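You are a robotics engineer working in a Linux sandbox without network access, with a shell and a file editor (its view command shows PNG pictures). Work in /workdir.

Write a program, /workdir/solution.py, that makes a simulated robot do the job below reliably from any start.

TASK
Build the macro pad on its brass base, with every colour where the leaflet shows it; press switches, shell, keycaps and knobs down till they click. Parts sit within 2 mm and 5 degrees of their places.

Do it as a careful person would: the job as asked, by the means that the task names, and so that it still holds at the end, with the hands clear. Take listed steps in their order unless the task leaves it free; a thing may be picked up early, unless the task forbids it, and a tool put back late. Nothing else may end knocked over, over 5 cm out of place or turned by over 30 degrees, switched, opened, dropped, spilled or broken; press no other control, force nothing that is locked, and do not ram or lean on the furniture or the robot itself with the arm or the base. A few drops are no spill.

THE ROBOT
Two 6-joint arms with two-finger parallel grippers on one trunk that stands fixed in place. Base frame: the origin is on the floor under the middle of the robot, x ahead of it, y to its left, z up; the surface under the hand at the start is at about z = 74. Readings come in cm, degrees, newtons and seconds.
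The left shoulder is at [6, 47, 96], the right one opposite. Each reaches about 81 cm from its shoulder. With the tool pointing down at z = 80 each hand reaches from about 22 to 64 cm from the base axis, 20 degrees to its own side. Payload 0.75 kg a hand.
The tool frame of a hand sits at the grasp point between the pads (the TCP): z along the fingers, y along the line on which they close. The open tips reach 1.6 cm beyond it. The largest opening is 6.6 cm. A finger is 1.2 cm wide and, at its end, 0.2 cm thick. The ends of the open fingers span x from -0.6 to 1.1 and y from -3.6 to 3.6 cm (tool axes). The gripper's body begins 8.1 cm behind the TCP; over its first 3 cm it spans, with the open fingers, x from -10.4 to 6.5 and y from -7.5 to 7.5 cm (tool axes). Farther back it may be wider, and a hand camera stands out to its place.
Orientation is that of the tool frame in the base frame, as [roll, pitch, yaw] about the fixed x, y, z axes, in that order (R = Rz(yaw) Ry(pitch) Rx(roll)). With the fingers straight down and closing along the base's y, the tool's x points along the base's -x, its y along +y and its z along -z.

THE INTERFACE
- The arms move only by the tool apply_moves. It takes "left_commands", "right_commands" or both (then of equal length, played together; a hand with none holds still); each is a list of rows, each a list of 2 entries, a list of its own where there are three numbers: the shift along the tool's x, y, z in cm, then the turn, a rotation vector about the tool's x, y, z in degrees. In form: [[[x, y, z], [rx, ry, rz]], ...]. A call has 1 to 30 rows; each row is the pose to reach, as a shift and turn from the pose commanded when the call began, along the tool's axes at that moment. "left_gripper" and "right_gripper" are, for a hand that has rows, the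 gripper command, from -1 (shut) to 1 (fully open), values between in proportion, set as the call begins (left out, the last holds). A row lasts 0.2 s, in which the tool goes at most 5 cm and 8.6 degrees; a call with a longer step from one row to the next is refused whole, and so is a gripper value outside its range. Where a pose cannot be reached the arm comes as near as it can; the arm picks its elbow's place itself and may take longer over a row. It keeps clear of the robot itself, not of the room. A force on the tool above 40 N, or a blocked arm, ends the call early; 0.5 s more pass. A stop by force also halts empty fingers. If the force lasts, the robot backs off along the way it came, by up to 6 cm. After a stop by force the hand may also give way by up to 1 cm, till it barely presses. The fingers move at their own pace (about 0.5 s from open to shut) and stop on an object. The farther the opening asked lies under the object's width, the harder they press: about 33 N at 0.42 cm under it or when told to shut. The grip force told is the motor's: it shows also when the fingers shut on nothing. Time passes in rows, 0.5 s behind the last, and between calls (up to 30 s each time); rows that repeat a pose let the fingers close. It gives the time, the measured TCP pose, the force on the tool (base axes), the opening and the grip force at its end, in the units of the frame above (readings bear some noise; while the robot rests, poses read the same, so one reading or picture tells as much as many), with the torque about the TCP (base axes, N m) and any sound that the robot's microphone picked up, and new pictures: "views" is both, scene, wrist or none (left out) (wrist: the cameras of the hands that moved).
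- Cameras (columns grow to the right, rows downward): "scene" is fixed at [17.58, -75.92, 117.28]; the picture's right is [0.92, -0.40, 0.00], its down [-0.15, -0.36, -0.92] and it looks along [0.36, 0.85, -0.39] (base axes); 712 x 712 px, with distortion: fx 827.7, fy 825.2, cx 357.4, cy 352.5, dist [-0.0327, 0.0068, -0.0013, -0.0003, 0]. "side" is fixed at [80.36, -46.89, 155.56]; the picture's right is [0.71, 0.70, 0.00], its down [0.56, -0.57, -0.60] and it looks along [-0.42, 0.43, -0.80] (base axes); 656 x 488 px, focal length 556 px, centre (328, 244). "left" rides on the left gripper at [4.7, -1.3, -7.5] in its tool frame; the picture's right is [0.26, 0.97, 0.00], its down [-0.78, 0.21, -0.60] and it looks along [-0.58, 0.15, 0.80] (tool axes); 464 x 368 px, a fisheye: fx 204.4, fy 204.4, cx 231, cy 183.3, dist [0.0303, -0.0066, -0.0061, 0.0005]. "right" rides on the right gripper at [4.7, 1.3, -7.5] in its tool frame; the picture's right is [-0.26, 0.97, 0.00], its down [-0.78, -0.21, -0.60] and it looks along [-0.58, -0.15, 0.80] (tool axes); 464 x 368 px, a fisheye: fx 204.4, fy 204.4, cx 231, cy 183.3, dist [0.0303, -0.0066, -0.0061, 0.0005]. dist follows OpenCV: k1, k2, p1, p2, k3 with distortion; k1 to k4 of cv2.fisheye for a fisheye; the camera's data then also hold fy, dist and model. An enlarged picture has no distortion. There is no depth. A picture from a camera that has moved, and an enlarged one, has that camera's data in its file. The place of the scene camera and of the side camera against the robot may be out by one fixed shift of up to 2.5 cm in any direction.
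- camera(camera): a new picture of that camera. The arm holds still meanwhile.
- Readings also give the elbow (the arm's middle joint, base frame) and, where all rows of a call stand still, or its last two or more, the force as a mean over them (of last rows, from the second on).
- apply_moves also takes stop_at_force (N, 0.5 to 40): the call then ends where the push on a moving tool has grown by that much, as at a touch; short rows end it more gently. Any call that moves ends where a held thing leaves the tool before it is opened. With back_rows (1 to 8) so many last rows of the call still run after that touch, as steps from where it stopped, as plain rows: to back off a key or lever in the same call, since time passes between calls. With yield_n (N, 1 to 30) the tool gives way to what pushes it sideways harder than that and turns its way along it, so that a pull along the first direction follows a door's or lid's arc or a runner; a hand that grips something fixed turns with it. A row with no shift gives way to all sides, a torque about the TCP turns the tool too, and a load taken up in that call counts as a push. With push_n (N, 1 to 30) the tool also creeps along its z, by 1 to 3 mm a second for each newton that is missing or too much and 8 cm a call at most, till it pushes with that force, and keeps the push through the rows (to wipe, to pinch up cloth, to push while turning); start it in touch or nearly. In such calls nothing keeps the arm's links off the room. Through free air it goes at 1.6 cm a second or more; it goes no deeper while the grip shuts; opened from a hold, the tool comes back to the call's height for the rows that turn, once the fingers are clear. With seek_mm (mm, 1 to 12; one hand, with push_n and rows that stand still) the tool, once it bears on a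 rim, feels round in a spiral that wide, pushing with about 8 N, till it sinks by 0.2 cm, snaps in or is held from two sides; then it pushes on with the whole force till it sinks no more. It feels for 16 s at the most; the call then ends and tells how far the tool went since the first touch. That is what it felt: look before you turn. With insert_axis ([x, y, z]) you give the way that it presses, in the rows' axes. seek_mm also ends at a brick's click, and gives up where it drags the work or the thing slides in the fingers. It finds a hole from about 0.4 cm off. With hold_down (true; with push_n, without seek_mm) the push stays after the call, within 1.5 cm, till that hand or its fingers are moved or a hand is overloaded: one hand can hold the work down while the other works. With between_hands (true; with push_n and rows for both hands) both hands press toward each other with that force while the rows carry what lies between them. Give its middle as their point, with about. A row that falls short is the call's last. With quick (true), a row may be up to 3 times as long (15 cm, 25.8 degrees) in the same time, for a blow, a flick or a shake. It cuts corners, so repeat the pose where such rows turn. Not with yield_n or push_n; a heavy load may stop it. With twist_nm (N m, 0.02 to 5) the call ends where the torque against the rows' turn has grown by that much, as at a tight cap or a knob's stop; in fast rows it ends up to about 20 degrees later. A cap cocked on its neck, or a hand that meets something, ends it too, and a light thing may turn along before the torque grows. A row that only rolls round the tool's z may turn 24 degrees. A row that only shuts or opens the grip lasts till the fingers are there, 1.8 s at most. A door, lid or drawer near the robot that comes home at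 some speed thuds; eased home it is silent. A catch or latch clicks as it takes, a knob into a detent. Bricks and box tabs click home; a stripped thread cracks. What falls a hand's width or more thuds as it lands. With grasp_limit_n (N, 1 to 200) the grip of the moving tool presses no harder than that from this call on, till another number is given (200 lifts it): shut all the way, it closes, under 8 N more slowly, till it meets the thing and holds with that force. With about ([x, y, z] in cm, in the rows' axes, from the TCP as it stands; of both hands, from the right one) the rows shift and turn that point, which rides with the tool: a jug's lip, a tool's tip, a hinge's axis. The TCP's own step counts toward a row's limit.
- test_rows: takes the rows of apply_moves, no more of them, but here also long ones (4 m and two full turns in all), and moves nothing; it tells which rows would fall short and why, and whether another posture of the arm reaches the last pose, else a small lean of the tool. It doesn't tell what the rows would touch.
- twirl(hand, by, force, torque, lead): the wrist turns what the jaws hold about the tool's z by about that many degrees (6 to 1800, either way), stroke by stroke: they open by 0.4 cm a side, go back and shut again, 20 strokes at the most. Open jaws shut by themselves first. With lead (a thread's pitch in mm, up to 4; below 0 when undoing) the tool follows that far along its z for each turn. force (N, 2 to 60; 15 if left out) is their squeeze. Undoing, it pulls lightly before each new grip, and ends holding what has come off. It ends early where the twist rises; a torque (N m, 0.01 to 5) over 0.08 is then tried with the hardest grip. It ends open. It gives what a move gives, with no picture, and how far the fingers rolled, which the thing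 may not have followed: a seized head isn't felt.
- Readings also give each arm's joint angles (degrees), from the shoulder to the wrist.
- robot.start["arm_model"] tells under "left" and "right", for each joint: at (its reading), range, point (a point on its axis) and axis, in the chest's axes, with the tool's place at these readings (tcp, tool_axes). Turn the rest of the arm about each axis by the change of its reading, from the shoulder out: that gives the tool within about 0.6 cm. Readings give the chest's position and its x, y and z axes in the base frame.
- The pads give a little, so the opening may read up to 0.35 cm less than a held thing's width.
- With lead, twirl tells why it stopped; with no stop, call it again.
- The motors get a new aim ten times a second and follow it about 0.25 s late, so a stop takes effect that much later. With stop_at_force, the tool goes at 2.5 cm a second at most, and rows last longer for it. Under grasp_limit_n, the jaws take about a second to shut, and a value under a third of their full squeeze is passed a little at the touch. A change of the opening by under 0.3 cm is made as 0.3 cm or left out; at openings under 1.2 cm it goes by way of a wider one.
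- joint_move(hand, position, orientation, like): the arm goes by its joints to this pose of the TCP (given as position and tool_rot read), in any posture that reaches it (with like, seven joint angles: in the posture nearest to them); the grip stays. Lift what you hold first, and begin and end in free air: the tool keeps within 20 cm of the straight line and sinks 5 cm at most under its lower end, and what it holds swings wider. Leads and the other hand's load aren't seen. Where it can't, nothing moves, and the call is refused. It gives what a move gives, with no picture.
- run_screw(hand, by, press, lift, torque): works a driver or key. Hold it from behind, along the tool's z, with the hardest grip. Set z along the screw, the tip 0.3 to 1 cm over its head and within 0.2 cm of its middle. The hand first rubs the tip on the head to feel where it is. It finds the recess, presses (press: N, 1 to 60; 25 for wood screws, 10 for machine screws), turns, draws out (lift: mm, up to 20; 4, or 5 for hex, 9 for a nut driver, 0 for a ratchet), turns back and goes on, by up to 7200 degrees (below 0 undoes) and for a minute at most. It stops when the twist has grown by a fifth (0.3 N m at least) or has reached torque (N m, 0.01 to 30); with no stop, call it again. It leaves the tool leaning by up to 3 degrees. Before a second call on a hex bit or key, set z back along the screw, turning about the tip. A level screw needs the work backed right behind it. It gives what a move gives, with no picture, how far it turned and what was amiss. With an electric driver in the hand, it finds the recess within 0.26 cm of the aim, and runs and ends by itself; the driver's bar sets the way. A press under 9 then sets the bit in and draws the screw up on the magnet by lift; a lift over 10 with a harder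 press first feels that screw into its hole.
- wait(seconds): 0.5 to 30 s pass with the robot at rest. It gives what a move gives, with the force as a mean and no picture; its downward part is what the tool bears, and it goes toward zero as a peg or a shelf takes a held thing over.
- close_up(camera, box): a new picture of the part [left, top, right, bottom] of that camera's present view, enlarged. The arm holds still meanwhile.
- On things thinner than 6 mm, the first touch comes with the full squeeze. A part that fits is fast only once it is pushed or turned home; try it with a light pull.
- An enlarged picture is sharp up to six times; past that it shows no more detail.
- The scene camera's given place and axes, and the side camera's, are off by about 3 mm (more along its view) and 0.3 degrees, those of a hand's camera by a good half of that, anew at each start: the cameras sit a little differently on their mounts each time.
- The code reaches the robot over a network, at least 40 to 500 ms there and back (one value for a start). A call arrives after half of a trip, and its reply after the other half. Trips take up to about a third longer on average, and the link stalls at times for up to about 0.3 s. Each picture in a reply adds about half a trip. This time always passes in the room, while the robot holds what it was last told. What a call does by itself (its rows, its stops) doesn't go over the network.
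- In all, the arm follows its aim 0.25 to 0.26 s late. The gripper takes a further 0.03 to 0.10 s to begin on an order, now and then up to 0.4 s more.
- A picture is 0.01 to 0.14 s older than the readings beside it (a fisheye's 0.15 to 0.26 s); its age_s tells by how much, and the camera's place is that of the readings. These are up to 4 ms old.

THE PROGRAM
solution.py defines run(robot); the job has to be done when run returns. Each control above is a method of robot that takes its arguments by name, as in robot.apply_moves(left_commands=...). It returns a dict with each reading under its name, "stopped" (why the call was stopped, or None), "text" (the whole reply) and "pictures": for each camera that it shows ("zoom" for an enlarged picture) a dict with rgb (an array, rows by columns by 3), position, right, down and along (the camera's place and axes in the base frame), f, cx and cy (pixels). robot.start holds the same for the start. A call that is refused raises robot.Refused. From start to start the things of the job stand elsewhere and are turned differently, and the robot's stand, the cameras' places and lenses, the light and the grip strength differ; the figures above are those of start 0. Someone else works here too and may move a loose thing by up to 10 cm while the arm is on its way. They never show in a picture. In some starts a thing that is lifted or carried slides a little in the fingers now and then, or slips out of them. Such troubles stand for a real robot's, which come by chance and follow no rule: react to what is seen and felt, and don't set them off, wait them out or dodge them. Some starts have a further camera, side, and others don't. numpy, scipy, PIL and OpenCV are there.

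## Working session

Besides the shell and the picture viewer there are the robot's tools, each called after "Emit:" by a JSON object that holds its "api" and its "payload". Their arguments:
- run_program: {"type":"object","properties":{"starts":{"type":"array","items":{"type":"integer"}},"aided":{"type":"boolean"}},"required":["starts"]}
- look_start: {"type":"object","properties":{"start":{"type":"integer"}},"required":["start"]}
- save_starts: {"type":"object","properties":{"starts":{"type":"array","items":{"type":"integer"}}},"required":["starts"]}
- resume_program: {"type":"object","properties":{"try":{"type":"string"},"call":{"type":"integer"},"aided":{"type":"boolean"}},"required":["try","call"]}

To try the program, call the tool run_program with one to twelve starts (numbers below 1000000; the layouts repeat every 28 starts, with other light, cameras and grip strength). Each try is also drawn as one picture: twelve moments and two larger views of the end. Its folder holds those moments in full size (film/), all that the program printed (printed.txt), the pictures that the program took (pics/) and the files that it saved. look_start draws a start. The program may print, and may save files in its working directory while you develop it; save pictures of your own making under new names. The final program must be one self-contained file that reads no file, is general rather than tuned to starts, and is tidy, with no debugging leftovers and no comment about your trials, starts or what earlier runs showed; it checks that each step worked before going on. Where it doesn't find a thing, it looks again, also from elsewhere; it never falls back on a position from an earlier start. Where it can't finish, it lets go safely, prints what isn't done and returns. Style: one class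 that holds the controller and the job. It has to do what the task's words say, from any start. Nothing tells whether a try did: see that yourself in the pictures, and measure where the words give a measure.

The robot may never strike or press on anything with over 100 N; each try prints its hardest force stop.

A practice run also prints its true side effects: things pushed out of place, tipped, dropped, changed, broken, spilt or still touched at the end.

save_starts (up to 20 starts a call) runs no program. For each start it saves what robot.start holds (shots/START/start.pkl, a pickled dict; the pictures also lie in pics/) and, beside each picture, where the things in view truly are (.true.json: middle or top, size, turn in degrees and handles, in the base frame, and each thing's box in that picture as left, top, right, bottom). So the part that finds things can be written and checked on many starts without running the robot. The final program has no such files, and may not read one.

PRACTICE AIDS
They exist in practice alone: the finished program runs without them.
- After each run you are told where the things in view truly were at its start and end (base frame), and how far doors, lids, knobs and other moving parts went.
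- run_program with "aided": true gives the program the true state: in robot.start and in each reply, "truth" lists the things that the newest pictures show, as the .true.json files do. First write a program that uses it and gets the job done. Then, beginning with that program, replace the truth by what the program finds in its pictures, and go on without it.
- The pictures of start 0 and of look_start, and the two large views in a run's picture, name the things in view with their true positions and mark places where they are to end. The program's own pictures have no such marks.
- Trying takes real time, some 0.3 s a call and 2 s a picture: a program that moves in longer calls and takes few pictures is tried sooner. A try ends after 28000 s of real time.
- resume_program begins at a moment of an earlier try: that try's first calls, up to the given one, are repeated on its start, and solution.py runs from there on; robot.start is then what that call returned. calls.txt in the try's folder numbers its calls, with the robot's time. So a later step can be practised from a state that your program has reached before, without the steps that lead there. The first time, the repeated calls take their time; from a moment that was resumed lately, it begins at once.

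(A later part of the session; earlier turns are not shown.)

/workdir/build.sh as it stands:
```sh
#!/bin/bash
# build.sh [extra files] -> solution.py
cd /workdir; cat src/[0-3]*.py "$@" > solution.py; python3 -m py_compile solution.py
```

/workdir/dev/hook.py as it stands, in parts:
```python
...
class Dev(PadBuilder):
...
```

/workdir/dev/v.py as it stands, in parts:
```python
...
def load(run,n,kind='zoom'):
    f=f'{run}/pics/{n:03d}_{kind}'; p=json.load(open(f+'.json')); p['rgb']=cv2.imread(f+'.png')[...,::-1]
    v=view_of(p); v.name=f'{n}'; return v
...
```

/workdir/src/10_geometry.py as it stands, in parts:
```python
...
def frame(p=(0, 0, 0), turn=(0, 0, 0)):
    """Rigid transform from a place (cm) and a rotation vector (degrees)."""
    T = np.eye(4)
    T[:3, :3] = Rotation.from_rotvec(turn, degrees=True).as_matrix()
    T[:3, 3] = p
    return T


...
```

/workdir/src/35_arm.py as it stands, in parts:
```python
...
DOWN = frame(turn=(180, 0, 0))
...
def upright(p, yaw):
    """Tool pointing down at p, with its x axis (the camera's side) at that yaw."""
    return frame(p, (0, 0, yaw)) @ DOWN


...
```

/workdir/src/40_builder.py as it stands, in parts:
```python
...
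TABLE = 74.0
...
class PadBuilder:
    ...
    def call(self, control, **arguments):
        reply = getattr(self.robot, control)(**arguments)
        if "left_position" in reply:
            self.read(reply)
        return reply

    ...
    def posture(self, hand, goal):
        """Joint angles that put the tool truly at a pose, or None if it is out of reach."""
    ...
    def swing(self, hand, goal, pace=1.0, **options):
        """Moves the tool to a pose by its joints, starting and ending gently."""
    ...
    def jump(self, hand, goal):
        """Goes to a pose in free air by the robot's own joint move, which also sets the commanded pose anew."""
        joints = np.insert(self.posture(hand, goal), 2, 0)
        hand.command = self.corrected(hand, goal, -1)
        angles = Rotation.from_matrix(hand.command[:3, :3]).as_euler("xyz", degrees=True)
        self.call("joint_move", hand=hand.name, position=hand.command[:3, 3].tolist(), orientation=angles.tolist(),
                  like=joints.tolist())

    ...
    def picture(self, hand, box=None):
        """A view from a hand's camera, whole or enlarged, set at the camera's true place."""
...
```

```bash
cd /workdir
cat > tmp/e16.py <<'E'
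def lookout(b,h,p,d=30):
    for lean in (10,20,30,40):
        T=frame(turn=(0,0,180))@frame(turn=(0,lean,0))@DOWN
        ray=T[:3,:3]@[-np.sin(np.radians(10)),0,np.cos(np.radians(10))]
        T[:3,3]=np.array([*p,TABLE])-d*ray-T[:3,:3]@h.mount[:3,3]
        if b.posture(h,T) is not None and b.posture(h,T)[2]>25: return T
def run(robot):
    b=Dev(robot); L,R=b.hands; V=[]
    for h,ps in ((R,((50,-4),(52,-22),(38,-25))),(L,((50,8),(56,30),(38,28)))):
        for k,p in enumerate(ps):
            T=lookout(b,h,p)
            if k==0 and h is R: b.jump(L,upright((35,35,98),180))
            b.jump(h,T) if k==0 else b.swing(h,T)
            v=b.picture(h); V.append(dict(vars(v),hand=h.name,p=p,opening=h.opening))
            if k==1: v=b.picture(h,(117,0,347,230)); V.append(dict(vars(v),hand=h.name,p=p,opening=h.opening))
    b.call('camera',camera='scene')
    pickle.dump((V,b.truth),open('views.pkl','wb'))
E
./build.sh src/40_builder.py dev/hook.py tmp/e16.py
python3 - <<'E'
import sys; sys.path.insert(0,'/workdir')
from dev.v import *
for s in range(28):
    S=pickle.load(open(f'shots/{s}/start.pkl','rb')); print(s,[(k,np.round(p['position']).tolist()) for k,p in S['pictures'].items() if k in('scene','side')],end='; ')
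E
```

```text
0 [('scene', [18.0, -76.0, 117.0]), ('side', [80.0, -47.0, 156.0])]; 1 [('scene', [-7.0, -103.0, 128.0]), ('side', [25.0, -11.0, 174.0])]; 2 [('scene', [19.0, -56.0, 140.0]), ('side', [1.0, 79.0, 115.0])]; 3 [('scene', [30.0, -75.0, 135.0]), ('side', [4.0, 65.0, 126.0])]; 4 [('scene', [12.0, -71.0, 123.0]), ('side', [14.0, -4.0, 170.0])]; 5 [('scene', [28.0, -75.0, 104.0]), ('side', [31.0, 9.0, 174.0])]; 6 [('scene', [29.0, -56.0, 149.0]), ('side', [31.0, -2.0, 176.0])]; 7 [('scene', [24.0, 83.0, 134.0]), ('side', [71.0, -57.0, 140.0])]; 8 [('scene', [28.0, -72.0, 135.0]), ('side', [25.0, -3.0, 174.0])]; 9 [('scene', [19.0, 79.0, 137.0]), ('side', [-6.0, -42.0, 124.0])]; 10 [('scene', [37.0, -80.0, 133.0]), ('side', [21.0, -11.0, 173.0])]; 11 [('scene', [13.0, -62.0, 106.0]), ('side', [14.0, 16.0, 170.0])]; 12 [('scene', [54.0, -46.0, 150.0]), ('side', [20.0, 11.0, 171.0])]; 13 [('scene', [33.0, -75.0, 140.0]), ('side', [-20.0, -102.0, 116.0])]; 14 [('scene', [1.0, -106.0, 116.0]), ('side', [33.0, -5.0, 175.0])]; 15 [('scene', [35.0, -64.0, 134.0]), ('side', [5.0, 70.0, 134.0])]; 16 [('scene', [17.0, -67.0, 116.0]), ('side', [26.0, 5.0, 172.0])]; 17 [('scene', [3.0, -62.0, 109.0]), ('side', [55.0, -2.0, 177.0])]; 18 [('scene', [19.0, -72.0, 119.0]), ('side', [24.0, -7.0, 173.0])]; 19 [('scene', [21.0, -52.0, 151.0]), ('side', [26.0, 4.0, 173.0])]; 20 [('scene', [22.0, -72.0, 116.0]), ('side', [78.0, -44.0, 154.0])]; 21 [('scene', [25.0, -82.0, 105.0]), ('side', [67.0, -48.0, 161.0])]; 22 [('scene', [7.0, -61.0, 119.0]), ('side', [31.0, -2.0, 174.0])]; 23 [('scene', [27.0, -55.0, 144.0]), ('side', [59.0, 6.0, 176.0])]; 24 [('scene', [14.0, -68.0, 105.0]), ('side', [16.0, 90.0, 105.0])]; 25 [('scene', [9.0, -75.0, 108.0]), ('side', [12.0, -66.0, 187.0])]; 26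 [('scene', [0.0, -73.0, 115.0]), ('side', [66.0, -77.0, 136.0])]; 27 [('scene', [31.0, -71.0, 124.0]), ('side', [35.0, 7.0, 175.0])]; 
```

Emit:
{"api": "run_program", "payload": {"starts": [112,113,114,117,119,121,122,126,136,138], "aided": true}}

```text
start 112: the program ran to its end; ended at 25 s after 16 calls; force stops 0; side effects: none; picture: runs/030_start112/film.png
truly, at the start (base frame, cm): green pad board middle [55.0, 26.5, 76.4], turned -90.0 degrees; silver pad plate middle [63.1, 26.5, 75.4], turned -90.0 degrees; cream pad shell middle [43.0, 28.6, 76.2], turned 95.0 degrees; teal pad switch middle [55.8, -31.2, 75.8], turned -90.0 degrees; orange pad switch middle [55.8, -18.6, 75.8], turned -90.0 degrees; purple pad switch middle [55.8, -35.4, 75.8], turned -90.0 degrees; pink pad switch middle [55.8, -22.8, 75.8], turned -90.0 degrees; white pad switch middle [55.8, -27.0, 75.8], turned -90.0 degrees; red pad keycap middle [50.8, -22.6, 75.0], turned -90.0 degrees; yellow pad keycap middle [50.8, -35.8, 75.0], turned -90.0 degrees; green pad keycap middle [50.8, -27.0, 75.0], turned -90.0 degrees; blue pad keycap middle [50.8, -18.2, 75.0], turned -90.0 degrees; grey pad keycap middle [50.8, -31.4, 75.0], turned -90.0 degrees; gold pad knob middle [45.8, -30.5, 75.1], turned -90.0 degrees; silver pad knob middle [45.8, -23.5, 75.1], turned -90.0 degrees; brass pad base middle [49.0, 0.0, 75.1], turned -90.0 degrees
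truly, at the end (base frame, cm): green pad board middle [55.0, 26.5, 76.4], turned -90.0 degrees; silver pad plate middle [63.1, 26.5, 75.4], turned -90.0 degrees; cream pad shell middle [43.0, 28.6, 76.2], turned 95.0 degrees; teal pad switch middle [55.8, -31.2, 75.8], turned -90.0 degrees; orange pad switch middle [55.8, -18.6, 75.8], turned -90.0 degrees; purple pad switch middle [55.8, -35.4, 75.8], turned -90.0 degrees; pink pad switch middle [55.8, -22.8, 75.8], turned -90.0 degrees; white pad switch middle [55.8, -27.0, 75.8], turned -90.0 degrees; red pad keycap middle [50.8, -22.6, 75.0], turned -90.0 degrees; yellow pad keycap middle [50.8, -35.8, 75.0], turned -90.0 degrees; green pad keycap middle [50.8, -27.0, 75.0], turned -90.0 degrees; blue pad keycap middle [50.8, -18.2, 75.0], turned -90.0 degrees; grey pad keycap middle [50.8, -31.4, 75.0], turned -90.0 degrees; gold pad knob middle [45.8, -30.5, 75.1], turned -90.0 degrees; silver pad knob middle [45.8, -23.5, 75.1], turned -90.0 degrees; black key parts tray middle [50.8, -27.0, 74.7], turned -90.0 degrees

start 113: the program ran to its end; ended at 21 s after 16 calls; force stops 0; side effects: none; picture: runs/030_start113/film.png
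truly, at the start (base frame, cm): green pad board middle [56.6, 17.2, 76.5], turned -91.0 degrees; silver pad plate middle [63.1, 26.5, 75.4], turned -90.0 degrees; cream pad shell middle [43.3, 26.4, 76.1], turned 10.0 degrees; teal pad switch middle [56.5, -30.7, 75.8], turned -90.0 degrees; orange pad switch middle [56.5, -18.1, 75.8], turned -90.0 degrees; purple pad switch middle [56.5, -34.9, 75.8], turned -90.0 degrees; pink pad switch middle [56.5, -22.3, 75.8], turned -90.0 degrees; white pad switch middle [56.5, -26.5, 75.8], turned -90.0 degrees; red pad keycap middle [51.5, -22.1, 75.0], turned -90.0 degrees; yellow pad keycap middle [51.5, -35.3, 75.0], turned -90.0 degrees; green pad keycap middle [51.5, -26.5, 75.0], turned -90.0 degrees; blue pad keycap middle [51.5, -17.7, 75.0], turned -90.0 degrees; grey pad keycap middle [51.5, -30.9, 75.0], turned -90.0 degrees; gold pad knob middle [46.5, -30.0, 75.1], turned -90.0 degrees; silver pad knob middle [46.5, -23.0, 75.1], turned -90.0 degrees; black key parts tray middle [51.5, -26.5, 74.7], turned -90.0 degrees
truly, at the end (base frame, cm): green pad board middle [56.6, 17.2, 76.5], turned -91.0 degrees; silver pad plate middle [63.1, 26.5, 75.4], turned -90.0 degrees; cream pad shell middle [43.3, 26.4, 76.1], turned 10.0 degrees; teal pad switch middle [56.5, -30.7, 75.8], turned -90.0 degrees; orange pad switch middle [56.5, -18.1, 75.8], turned -90.0 degrees; purple pad switch middle [56.5, -34.9, 75.8], turned -90.0 degrees; pink pad switch middle [56.5, -22.3, 75.8], turned -90.0 degrees; white pad switch middle [56.5, -26.5, 75.8], turned -90.0 degrees; red pad keycap middle [51.5, -22.1, 75.0], turned -90.0 degrees; yellow pad keycap middle [51.5, -35.3, 75.0], turned -90.0 degrees; green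 pad keycap middle [51.5, -26.5, 75.0], turned -90.0 degrees; blue pad keycap middle [51.5, -17.7, 75.0], turned -90.0 degrees; grey pad keycap middle [51.5, -30.9, 75.0], turned -90.0 degrees; gold pad knob middle [46.5, -30.0, 75.1], turned -90.0 degrees; silver pad knob middle [46.5, -23.0, 75.1], turned -90.0 degrees; black key parts tray middle [51.5, -26.5, 74.7], turned -90.0 degrees

start 114: the program ran to its end; ended at 22 s after 16 calls; force stops 0; side effects: none; picture: runs/030_start114/film.png
truly, at the start (base frame, cm): green pad board middle [56.0, 26.2, 76.5], turned -86.0 degrees; silver pad plate middle [63.1, 36.5, 75.4], turned -90.0 degrees; cream pad shell middle [42.5, 36.9, 76.2], turned -66.0 degrees; teal pad switch middle [55.4, -21.0, 75.8], turned -94.0 degrees; orange pad switch middle [56.3, -8.4, 75.8], turned -94.0 degrees; purple pad switch middle [55.1, -25.2, 75.8], turned -94.0 degrees; pink pad switch middle [56.0, -12.6, 75.8], turned -94.0 degrees; white pad switch middle [55.7, -16.8, 75.8], turned -94.0 degrees; red pad keycap middle [51.0, -12.1, 75.0], turned -94.0 degrees; yellow pad keycap middle [50.1, -25.2, 75.0], turned -94.0 degrees; green pad keycap middle [50.7, -16.5, 75.0], turned -94.0 degrees; blue pad keycap middle [51.3, -7.7, 75.0], turned -94.0 degrees; grey pad keycap middle [50.4, -20.9, 75.0], turned -94.0 degrees; gold pad knob middle [45.5, -19.6, 75.1], turned -94.0 degrees; silver pad knob middle [46.0, -12.6, 75.1], turned -94.0 degrees; brass pad base middle [49.0, 10.0, 75.1], turned -90.0 degrees
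truly, at the end (base frame, cm): green pad board middle [56.0, 26.2, 76.5], turned -86.0 degrees; silver pad plate middle [63.1, 36.5, 75.4], turned -90.0 degrees; cream pad shell middle [42.5, 36.9, 76.2], turned -66.0 degrees; teal pad switch middle [55.4, -21.0, 75.8], turned -94.0 degrees; orange pad switch middle [56.3, -8.4, 75.8], turned -94.0 degrees; purple pad switch middle [55.1, -25.2, 75.8], turned -94.0 degrees; pink pad switch middle [56.0, -12.6, 75.8], turned -94.0 degrees; white pad switch middle [55.7, -16.8, 75.8], turned -94.0 degrees; red pad keycap middle [51.0, -12.1, 75.0], turned -94.0 degrees; yellow pad keycap middle [50.1, -25.2, 75.0], turned -94.0 degrees; green pad keycap middle [50.7, -16.5, 75.0], turned -94.0 degrees; blue pad keycap middle [51.3, -7.7, 75.0], turned -94.0 degrees; grey pad keycap middle [50.4, -20.9, 75.0], turned -94.0 degrees; gold pad knob middle [45.5, -19.6, 75.1], turned -94.0 degrees; silver pad knob middle [46.0, -12.6, 75.1], turned -94.0 degrees; black key parts tray middle [50.7, -16.5, 74.7], turned -94.0 degrees

start 117: the program ran to its end; ended at 28 s after 16 calls; force stops 0; side effects: none; picture: runs/030_start117/film.png
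truly, at the start (base frame, cm): green pad board middle [60.0, 31.5, 76.4], turned -90.0 degrees; silver pad plate middle [68.1, 31.5, 75.4], turned -90.0 degrees; cream pad shell middle [51.9, 31.5, 76.0], turned -90.0 degrees; teal pad switch middle [61.8, -26.0, 75.8], turned -87.0 degrees; orange pad switch middle [61.2, -13.4, 75.8], turned -87.0 degrees; purple pad switch middle [62.0, -30.2, 75.8], turned -87.0 degrees; pink pad switch middle [61.4, -17.6, 75.8], turned -87.0 degrees; white pad switch middle [61.6, -21.8, 75.8], turned -87.0 degrees; red pad keycap middle [56.4, -17.6, 75.0], turned -87.0 degrees; yellow pad keycap middle [57.0, -30.8, 75.0], turned -87.0 degrees; green pad keycap middle [56.6, -22.0, 75.0], turned -87.0 degrees; blue pad keycap middle [56.2, -13.2, 75.0], turned -87.0 degrees; grey pad keycap middle [56.8, -26.4, 75.0], turned -87.0 degrees; gold pad knob middle [51.8, -25.7, 75.1], turned -87.0 degrees; silver pad knob middle [51.4, -18.7, 75.1], turned -87.0 degrees; black key parts tray middle [56.6, -22.0, 74.7], turned -87.0 degrees
truly, at the end (base frame, cm): green pad board middle [60.0, 31.5, 76.4], turned -90.0 degrees; silver pad plate middle [68.1, 31.5, 75.4], turned -90.0 degrees; cream pad shell middle [51.9, 31.5, 76.0], turned -90.0 degrees; teal pad switch middle [61.8, -26.0, 75.8], turned -87.0 degrees; orange pad switch middle [61.2, -13.4, 75.8], turned -87.0 degrees; purple pad switch middle [62.0, -30.2, 75.8], turned -87.0 degrees; pink pad switch middle [61.4, -17.6, 75.8], turned -87.0 degrees; white pad switch middle [61.6, -21.8, 75.8], turned -87.0 degrees; red pad keycap middle [56.4, -17.6, 75.0], turned -87.0 degrees; yellow pad keycap middle [57.0, -30.8, 75.0], turned -87.0 degrees;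 green pad keycap middle [56.6, -22.0, 75.0], turned -87.0 degrees; blue pad keycap middle [56.2, -13.2, 75.0], turned -87.0 degrees; grey pad keycap middle [56.8, -26.4, 75.0], turned -87.0 degrees; gold pad knob middle [51.8, -25.7, 75.1], turned -87.0 degrees; silver pad knob middle [51.4, -18.7, 75.1], turned -87.0 degrees; black key parts tray middle [56.6, -22.0, 74.7], turned -87.0 degrees

start 119: the program ran to its end; ended at 24 s after 16 calls; force stops 0; side effects: none; picture: runs/030_start119/film.png
truly, at the start (base frame, cm): green pad board middle [55.6, 41.6, 76.4], turned -86.0 degrees; silver pad plate middle [63.1, 36.5, 75.4], turned -90.0 degrees; cream pad shell middle [46.5, 30.8, 76.0], turned 97.0 degrees; teal pad switch middle [55.5, -22.4, 75.8], turned -94.0 degrees; orange pad switch middle [56.3, -9.8, 75.8], turned -94.0 degrees; purple pad switch middle [55.2, -26.6, 75.8], turned -94.0 degrees; pink pad switch middle [56.0, -14.0, 75.8], turned -94.0 degrees; white pad switch middle [55.8, -18.2, 75.8], turned -94.0 degrees; red pad keycap middle [51.1, -13.5, 75.0], turned -94.0 degrees; yellow pad keycap middle [50.2, -26.7, 75.0], turned -94.0 degrees; green pad keycap middle [50.8, -17.9, 75.0], turned -94.0 degrees; blue pad keycap middle [51.3, -9.1, 75.0], turned -94.0 degrees; grey pad keycap middle [50.5, -22.3, 75.0], turned -94.0 degrees; gold pad knob middle [45.6, -21.1, 75.1], turned -94.0 degrees; silver pad knob middle [46.0, -14.1, 75.1], turned -94.0 degrees; brass pad base middle [49.0, 10.0, 75.1], turned -90.0 degrees
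truly, at the end (base frame, cm): green pad board middle [55.6, 41.6, 76.4], turned -86.0 degrees; silver pad plate middle [63.1, 36.5, 75.4], turned -90.0 degrees; cream pad shell middle [46.5, 30.8, 76.0], turned 97.0 degrees; teal pad switch middle [55.5, -22.4, 75.8], turned -94.0 degrees; orange pad switch middle [56.3, -9.8, 75.8], turned -94.0 degrees; purple pad switch middle [55.2, -26.6, 75.8], turned -94.0 degrees; pink pad switch middle [56.0, -14.0, 75.8], turned -94.0 degrees; white pad switch middle [55.8, -18.2, 75.8], turned -94.0 degrees; red pad keycap middle [51.1, -13.5, 75.0], turned -94.0 degrees; yellow pad keycap middle [50.2, -26.7, 75.0], turned -94.0 degrees; green pad keycap middle [50.8, -17.9, 75.0], turned -94.0 degrees; blue pad keycap middle [51.3, -9.1, 75.0], turned -94.0 degrees; grey pad keycap middle [50.5, -22.3, 75.0], turned -94.0 degrees; gold pad knob middle [45.6, -21.1, 75.1], turned -94.0 degrees; silver pad knob middle [46.0, -14.1, 75.1], turned -94.0 degrees; black key parts tray middle [50.8, -17.9, 74.7], turned -94.0 degrees

start 121: the program ran to its end; ended at 25 s after 16 calls; force stops 0; side effects: none; picture: runs/030_start121/film.png
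truly, at the start (base frame, cm): green pad board middle [55.0, 41.5, 76.4], turned -90.0 degrees; silver pad plate middle [63.1, 41.5, 75.4], turned -90.0 degrees; cream pad shell middle [45.2, 41.8, 76.1], turned -101.0 degrees; teal pad switch middle [56.5, -15.7, 75.8], turned -90.0 degrees; orange pad switch middle [56.5, -3.1, 75.8], turned -90.0 degrees; purple pad switch middle [56.5, -19.9, 75.8], turned -90.0 degrees; pink pad switch middle [56.5, -7.3, 75.8], turned -90.0 degrees; white pad switch middle [56.5, -11.5, 75.8], turned -90.0 degrees; red pad keycap middle [51.5, -7.1, 75.0], turned -90.0 degrees; yellow pad keycap middle [51.5, -20.3, 75.0], turned -90.0 degrees; green pad keycap middle [51.5, -11.5, 75.0], turned -90.0 degrees; blue pad keycap middle [51.5, -2.7, 75.0], turned -90.0 degrees; grey pad keycap middle [51.5, -15.9, 75.0], turned -90.0 degrees; gold pad knob middle [46.5, -15.0, 75.1], turned -90.0 degrees; silver pad knob middle [46.5, -8.0, 75.1], turned -90.0 degrees; brass pad base middle [49.0, 15.0, 75.1], turned -90.0 degrees
truly, at the end (base frame, cm): green pad board middle [55.0, 41.5, 76.4], turned -90.0 degrees; silver pad plate middle [63.1, 41.5, 75.4], turned -90.0 degrees; cream pad shell middle [45.2, 41.8, 76.1], turned -101.0 degrees; teal pad switch middle [56.5, -15.7, 75.8], turned -90.0 degrees; orange pad switch middle [56.5, -3.1, 75.8], turned -90.0 degrees; purple pad switch middle [56.5, -19.9, 75.8], turned -90.0 degrees; pink pad switch middle [56.5, -7.3, 75.8], turned -90.0 degrees; white pad switch middle [56.5, -11.5, 75.8], turned -90.0 degrees; red pad keycap middle [51.5, -7.1, 75.0], turned -90.0 degrees; yellow pad keycap middle [51.5, -20.3, 75.0], turned -90.0 degrees; green pad keycap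 middle [51.5, -11.5, 75.0], turned -90.0 degrees; blue pad keycap middle [51.5, -2.7, 75.0], turned -90.0 degrees; grey pad keycap middle [51.5, -15.9, 75.0], turned -90.0 degrees; gold pad knob middle [46.5, -15.0, 75.1], turned -90.0 degrees; silver pad knob middle [46.5, -8.0, 75.1], turned -90.0 degrees; brass pad base middle [49.0, 15.0, 75.1], turned -90.0 degrees

start 122: the program ran to its end; ended at 22 s after 16 calls; force stops 0; side effects: none; picture: runs/030_start122/film.png
truly, at the start (base frame, cm): green pad board middle [55.0, 21.5, 76.4], turned -90.0 degrees; silver pad plate middle [63.1, 21.5, 75.4], turned -90.0 degrees; cream pad shell middle [45.6, 20.9, 76.1], turned -112.0 degrees; teal pad switch middle [56.1, -35.8, 75.8], turned -91.0 degrees; orange pad switch middle [56.4, -23.2, 75.8], turned -91.0 degrees; purple pad switch middle [56.1, -40.0, 75.8], turned -91.0 degrees; pink pad switch middle [56.3, -27.4, 75.8], turned -91.0 degrees; white pad switch middle [56.2, -31.6, 75.8], turned -91.0 degrees; red pad keycap middle [51.3, -27.1, 75.0], turned -91.0 degrees; yellow pad keycap middle [51.0, -40.3, 75.0], turned -91.0 degrees; green pad keycap middle [51.2, -31.5, 75.0], turned -91.0 degrees; blue pad keycap middle [51.4, -22.7, 75.0], turned -91.0 degrees; grey pad keycap middle [51.1, -35.9, 75.0], turned -91.0 degrees; gold pad knob middle [46.2, -34.8, 75.1], turned -91.0 degrees; silver pad knob middle [46.3, -27.8, 75.1], turned -91.0 degrees; brass pad base middle [49.0, -5.0, 75.1], turned -90.0 degrees
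truly, at the end (base frame, cm): green pad board middle [55.0, 21.5, 76.4], turned -90.0 degrees; silver pad plate middle [63.1, 21.5, 75.4], turned -90.0 degrees; cream pad shell middle [45.6, 20.9, 76.1], turned -112.0 degrees; teal pad switch middle [56.1, -35.8, 75.8], turned -91.0 degrees; orange pad switch middle [56.4, -23.2, 75.8], turned -91.0 degrees; purple pad switch middle [56.1, -40.0, 75.8], turned -91.0 degrees; pink pad switch middle [56.3, -27.4, 75.8], turned -91.0 degrees; white pad switch middle [56.2, -31.6, 75.8], turned -91.0 degrees; red pad keycap middle [51.3, -27.1, 75.0], turned -91.0 degrees; yellow pad keycap middle [51.0, -40.3, 75.0], turned -91.0 degrees; green pad keycap middle [51.2, -31.5, 75.0], turned -91.0 degrees; blue pad keycap middle [51.4, -22.7, 75.0], turned -91.0 degrees; grey pad keycap middle [51.1, -35.9, 75.0], turned -91.0 degrees; gold pad knob middle [46.2, -34.8, 75.1], turned -91.0 degrees; silver pad knob middle [46.3, -27.8, 75.1], turned -91.0 degrees; black key parts tray middle [51.2, -31.5, 74.7], turned -91.0 degrees

start 126: the program ran to its end; ended at 20 s after 16 calls; force stops 0; side effects: none; picture: runs/030_start126/film.png
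truly, at the start (base frame, cm): green pad board middle [60.0, 26.5, 76.4], turned -90.0 degrees; silver pad plate middle [68.1, 26.5, 75.4], turned -90.0 degrees; cream pad shell middle [51.9, 26.5, 76.0], turned -90.0 degrees; teal pad switch middle [60.3, -32.1, 75.8], turned -92.0 degrees; orange pad switch middle [60.6, -19.5, 75.8], turned -92.0 degrees; purple pad switch middle [60.1, -36.3, 75.8], turned -92.0 degrees; pink pad switch middle [60.5, -23.7, 75.8], turned -92.0 degrees; white pad switch middle [60.4, -27.9, 75.8], turned -92.0 degrees; red pad keycap middle [55.5, -23.4, 75.0], turned -92.0 degrees; yellow pad keycap middle [55.1, -36.6, 75.0], turned -92.0 degrees; green pad keycap middle [55.4, -27.8, 75.0], turned -92.0 degrees; blue pad keycap middle [55.6, -19.0, 75.0], turned -92.0 degrees; grey pad keycap middle [55.2, -32.2, 75.0], turned -92.0 degrees; gold pad knob middle [50.3, -31.1, 75.1], turned -92.0 degrees; silver pad knob middle [50.5, -24.1, 75.1], turned -92.0 degrees; black key parts tray middle [55.4, -27.8, 74.7], turned -92.0 degrees
truly, at the end (base frame, cm): green pad board middle [60.0, 26.5, 76.4], turned -90.0 degrees; silver pad plate middle [68.1, 26.5, 75.4], turned -90.0 degrees; cream pad shell middle [51.9, 26.5, 76.0], turned -90.0 degrees; teal pad switch middle [60.3, -32.1, 75.8], turned -92.0 degrees; orange pad switch middle [60.6, -19.5, 75.8], turned -92.0 degrees; purple pad switch middle [60.1, -36.3, 75.8], turned -92.0 degrees; pink pad switch middle [60.5, -23.7, 75.8], turned -92.0 degrees; white pad switch middle [60.4, -27.9, 75.8], turned -92.0 degrees; red pad keycap middle [55.5, -23.4, 75.0], turned -92.0 degrees; yellow pad keycap middle [55.1, -36.6, 75.0], turned -92.0 degrees;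 green pad keycap middle [55.4, -27.8, 75.0], turned -92.0 degrees; blue pad keycap middle [55.6, -19.0, 75.0], turned -92.0 degrees; grey pad keycap middle [55.2, -32.2, 75.0], turned -92.0 degrees; gold pad knob middle [50.3, -31.1, 75.1], turned -92.0 degrees; silver pad knob middle [50.5, -24.1, 75.1], turned -92.0 degrees; black key parts tray middle [55.4, -27.8, 74.7], turned -92.0 degrees

start 136: the program ran to its end; ended at 21 s after 16 calls; force stops 0; side effects: none; picture: runs/030_start136/film.png
truly, at the start (base frame, cm): green pad board middle [50.4, 45.8, 76.6], turned -179.0 degrees; silver pad plate middle [63.1, 36.5, 75.4], turned -90.0 degrees; cream pad shell middle [44.5, 32.8, 76.2], turned -92.0 degrees; teal pad switch middle [55.8, -21.9, 75.8], turned -91.0 degrees; orange pad switch middle [56.1, -9.3, 75.8], turned -91.0 degrees; purple pad switch middle [55.7, -26.1, 75.8], turned -91.0 degrees; pink pad switch middle [56.0, -13.5, 75.8], turned -91.0 degrees; white pad switch middle [55.9, -17.7, 75.8], turned -91.0 degrees; red pad keycap middle [51.0, -13.2, 75.0], turned -91.0 degrees; yellow pad keycap middle [50.7, -26.4, 75.0], turned -91.0 degrees; green pad keycap middle [50.9, -17.6, 75.0], turned -91.0 degrees; blue pad keycap middle [51.1, -8.8, 75.0], turned -91.0 degrees; grey pad keycap middle [50.8, -22.0, 75.0], turned -91.0 degrees; gold pad knob middle [45.8, -20.9, 75.1], turned -91.0 degrees; silver pad knob middle [46.0, -13.9, 75.1], turned -91.0 degrees; black key parts tray middle [50.9, -17.6, 74.7], turned -91.0 degrees
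truly, at the end (base frame, cm): green pad board middle [50.4, 45.8, 76.6], turned -179.0 degrees; silver pad plate middle [63.1, 36.5, 75.4], turned -90.0 degrees; cream pad shell middle [44.5, 32.8, 76.2], turned -92.0 degrees; teal pad switch middle [55.8, -21.9, 75.8], turned -91.0 degrees; orange pad switch middle [56.1, -9.3, 75.8], turned -91.0 degrees; purple pad switch middle [55.7, -26.1, 75.8], turned -91.0 degrees; pink pad switch middle [56.0, -13.5, 75.8], turned -91.0 degrees; white pad switch middle [55.9, -17.7, 75.8], turned -91.0 degrees; red pad keycap middle [51.0, -13.2, 75.0], turned -91.0 degrees; yellow pad keycap middle [50.7, -26.4, 75.0], turned -91.0 degrees; green pad keycap middle [50.9, -17.6, 75.0], turned -91.0 degrees; blue pad keycap middle [51.1, -8.8, 75.0], turned -91.0 degrees; grey pad keycap middle [50.8, -22.0, 75.0], turned -91.0 degrees; gold pad knob middle [45.8, -20.9, 75.1], turned -91.0 degrees; silver pad knob middle [46.0, -13.9, 75.1], turned -91.0 degrees; black key parts tray middle [50.9, -17.6, 74.7], turned -91.0 degrees

start 138: the program ran to its end; ended at 21 s after 16 calls; force stops 0; side effects: none; picture: runs/030_start138/film.png
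truly, at the start (base frame, cm): green pad board middle [57.2, 26.2, 76.4], turned 87.0 degrees; silver pad plate middle [63.1, 21.5, 75.4], turned -90.0 degrees; cream pad shell middle [46.9, 21.5, 76.0], turned -90.0 degrees; teal pad switch middle [56.0, -37.4, 75.8], turned -92.0 degrees; orange pad switch middle [56.3, -24.8, 75.8], turned -92.0 degrees; purple pad switch middle [55.9, -41.6, 75.8], turned -92.0 degrees; pink pad switch middle [56.2, -29.0, 75.8], turned -92.0 degrees; white pad switch middle [56.1, -33.2, 75.8], turned -92.0 degrees; red pad keycap middle [51.2, -28.7, 75.0], turned -92.0 degrees; yellow pad keycap middle [50.9, -41.9, 75.0], turned -92.0 degrees; green pad keycap middle [51.1, -33.1, 75.0], turned -92.0 degrees; blue pad keycap middle [51.4, -24.3, 75.0], turned -92.0 degrees; grey pad keycap middle [51.0, -37.5, 75.0], turned -92.0 degrees; gold pad knob middle [46.0, -36.4, 75.1], turned -92.0 degrees; silver pad knob middle [46.2, -29.4, 75.1], turned -92.0 degrees; brass pad base middle [49.0, -5.0, 75.1], turned -90.0 degrees
truly, at the end (base frame, cm): green pad board middle [57.2, 26.2, 76.4], turned 87.0 degrees; silver pad plate middle [63.1, 21.5, 75.4], turned -90.0 degrees; cream pad shell middle [46.9, 21.5, 76.0], turned -90.0 degrees; teal pad switch middle [56.0, -37.4, 75.8], turned -92.0 degrees; orange pad switch middle [56.3, -24.8, 75.8], turned -92.0 degrees; purple pad switch middle [55.9, -41.6, 75.8], turned -92.0 degrees; pink pad switch middle [56.2, -29.0, 75.8], turned -92.0 degrees; white pad switch middle [56.1, -33.2, 75.8], turned -92.0 degrees; red pad keycap middle [51.2, -28.7, 75.0], turned -92.0 degrees; yellow pad keycap middle [50.9, -41.9, 75.0], turned -92.0 degrees; green pad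 keycap middle [51.1, -33.1, 75.0], turned -92.0 degrees; blue pad keycap middle [51.4, -24.3, 75.0], turned -92.0 degrees; grey pad keycap middle [51.0, -37.5, 75.0], turned -92.0 degrees; gold pad knob middle [46.0, -36.4, 75.1], turned -92.0 degrees; silver pad knob middle [46.2, -29.4, 75.1], turned -92.0 degrees; black key parts tray middle [51.1, -33.1, 74.7], turned -92.0 degrees
```

```bash
cd /workdir && ls && wc -l src/* dev/* tmp/*.py
```

```text
__pycache__
build.sh
dev
last.sh
mont.py
pics
runs
shots
solution.py
src
start0
tmp
vv.sh
   10 src/00_head.py
  164 src/10_geometry.py
  113 src/20_parts.py
  192 src/30_vision.py
   71 src/35_arm.py
  299 src/40_builder.py
   63 dev/ctl0.py
   31 dev/fr.py
   64 dev/hook.py
   18 dev/lg.py
   59 dev/lib0.py
   71 dev/v.py
   10 tmp/a1.py
   22 tmp/a2.py
    7 tmp/a3.py
    9 tmp/a4.py
   21 tmp/a5.py
   25 tmp/a6.py
   25 tmp/e1.py
   21 tmp/e10.py
   11 tmp/e11.py
    8 tmp/e12.py
   14 tmp/e13.py
   21 tmp/e14.py
    8 tmp/e15.py
   17 tmp/e16.py
   13 tmp/e2.py
   37 tmp/e3.py
   29 tmp/e4.py
   29 tmp/e5.py
   34 tmp/e6.py
   13 tmp/e7.py
   12 tmp/e8.py
   10 tmp/e9.py
   12 tmp/lay.py
   34 tmp/lib7.py
   18 tmp/ortho.py
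   11 tmp/t1.py
   18 tmp/t10.py
   21 tmp/t11.py
   11 tmp/t2.py
   15 tmp/t3.py
   27 tmp/t4.py
   11 tmp/t5.py
   21 tmp/t6.py
   13 tmp/t7.py
   19 tmp/t8.py
   13 tmp/t9.py
   10 tmp/tab.py
 1805 total
```

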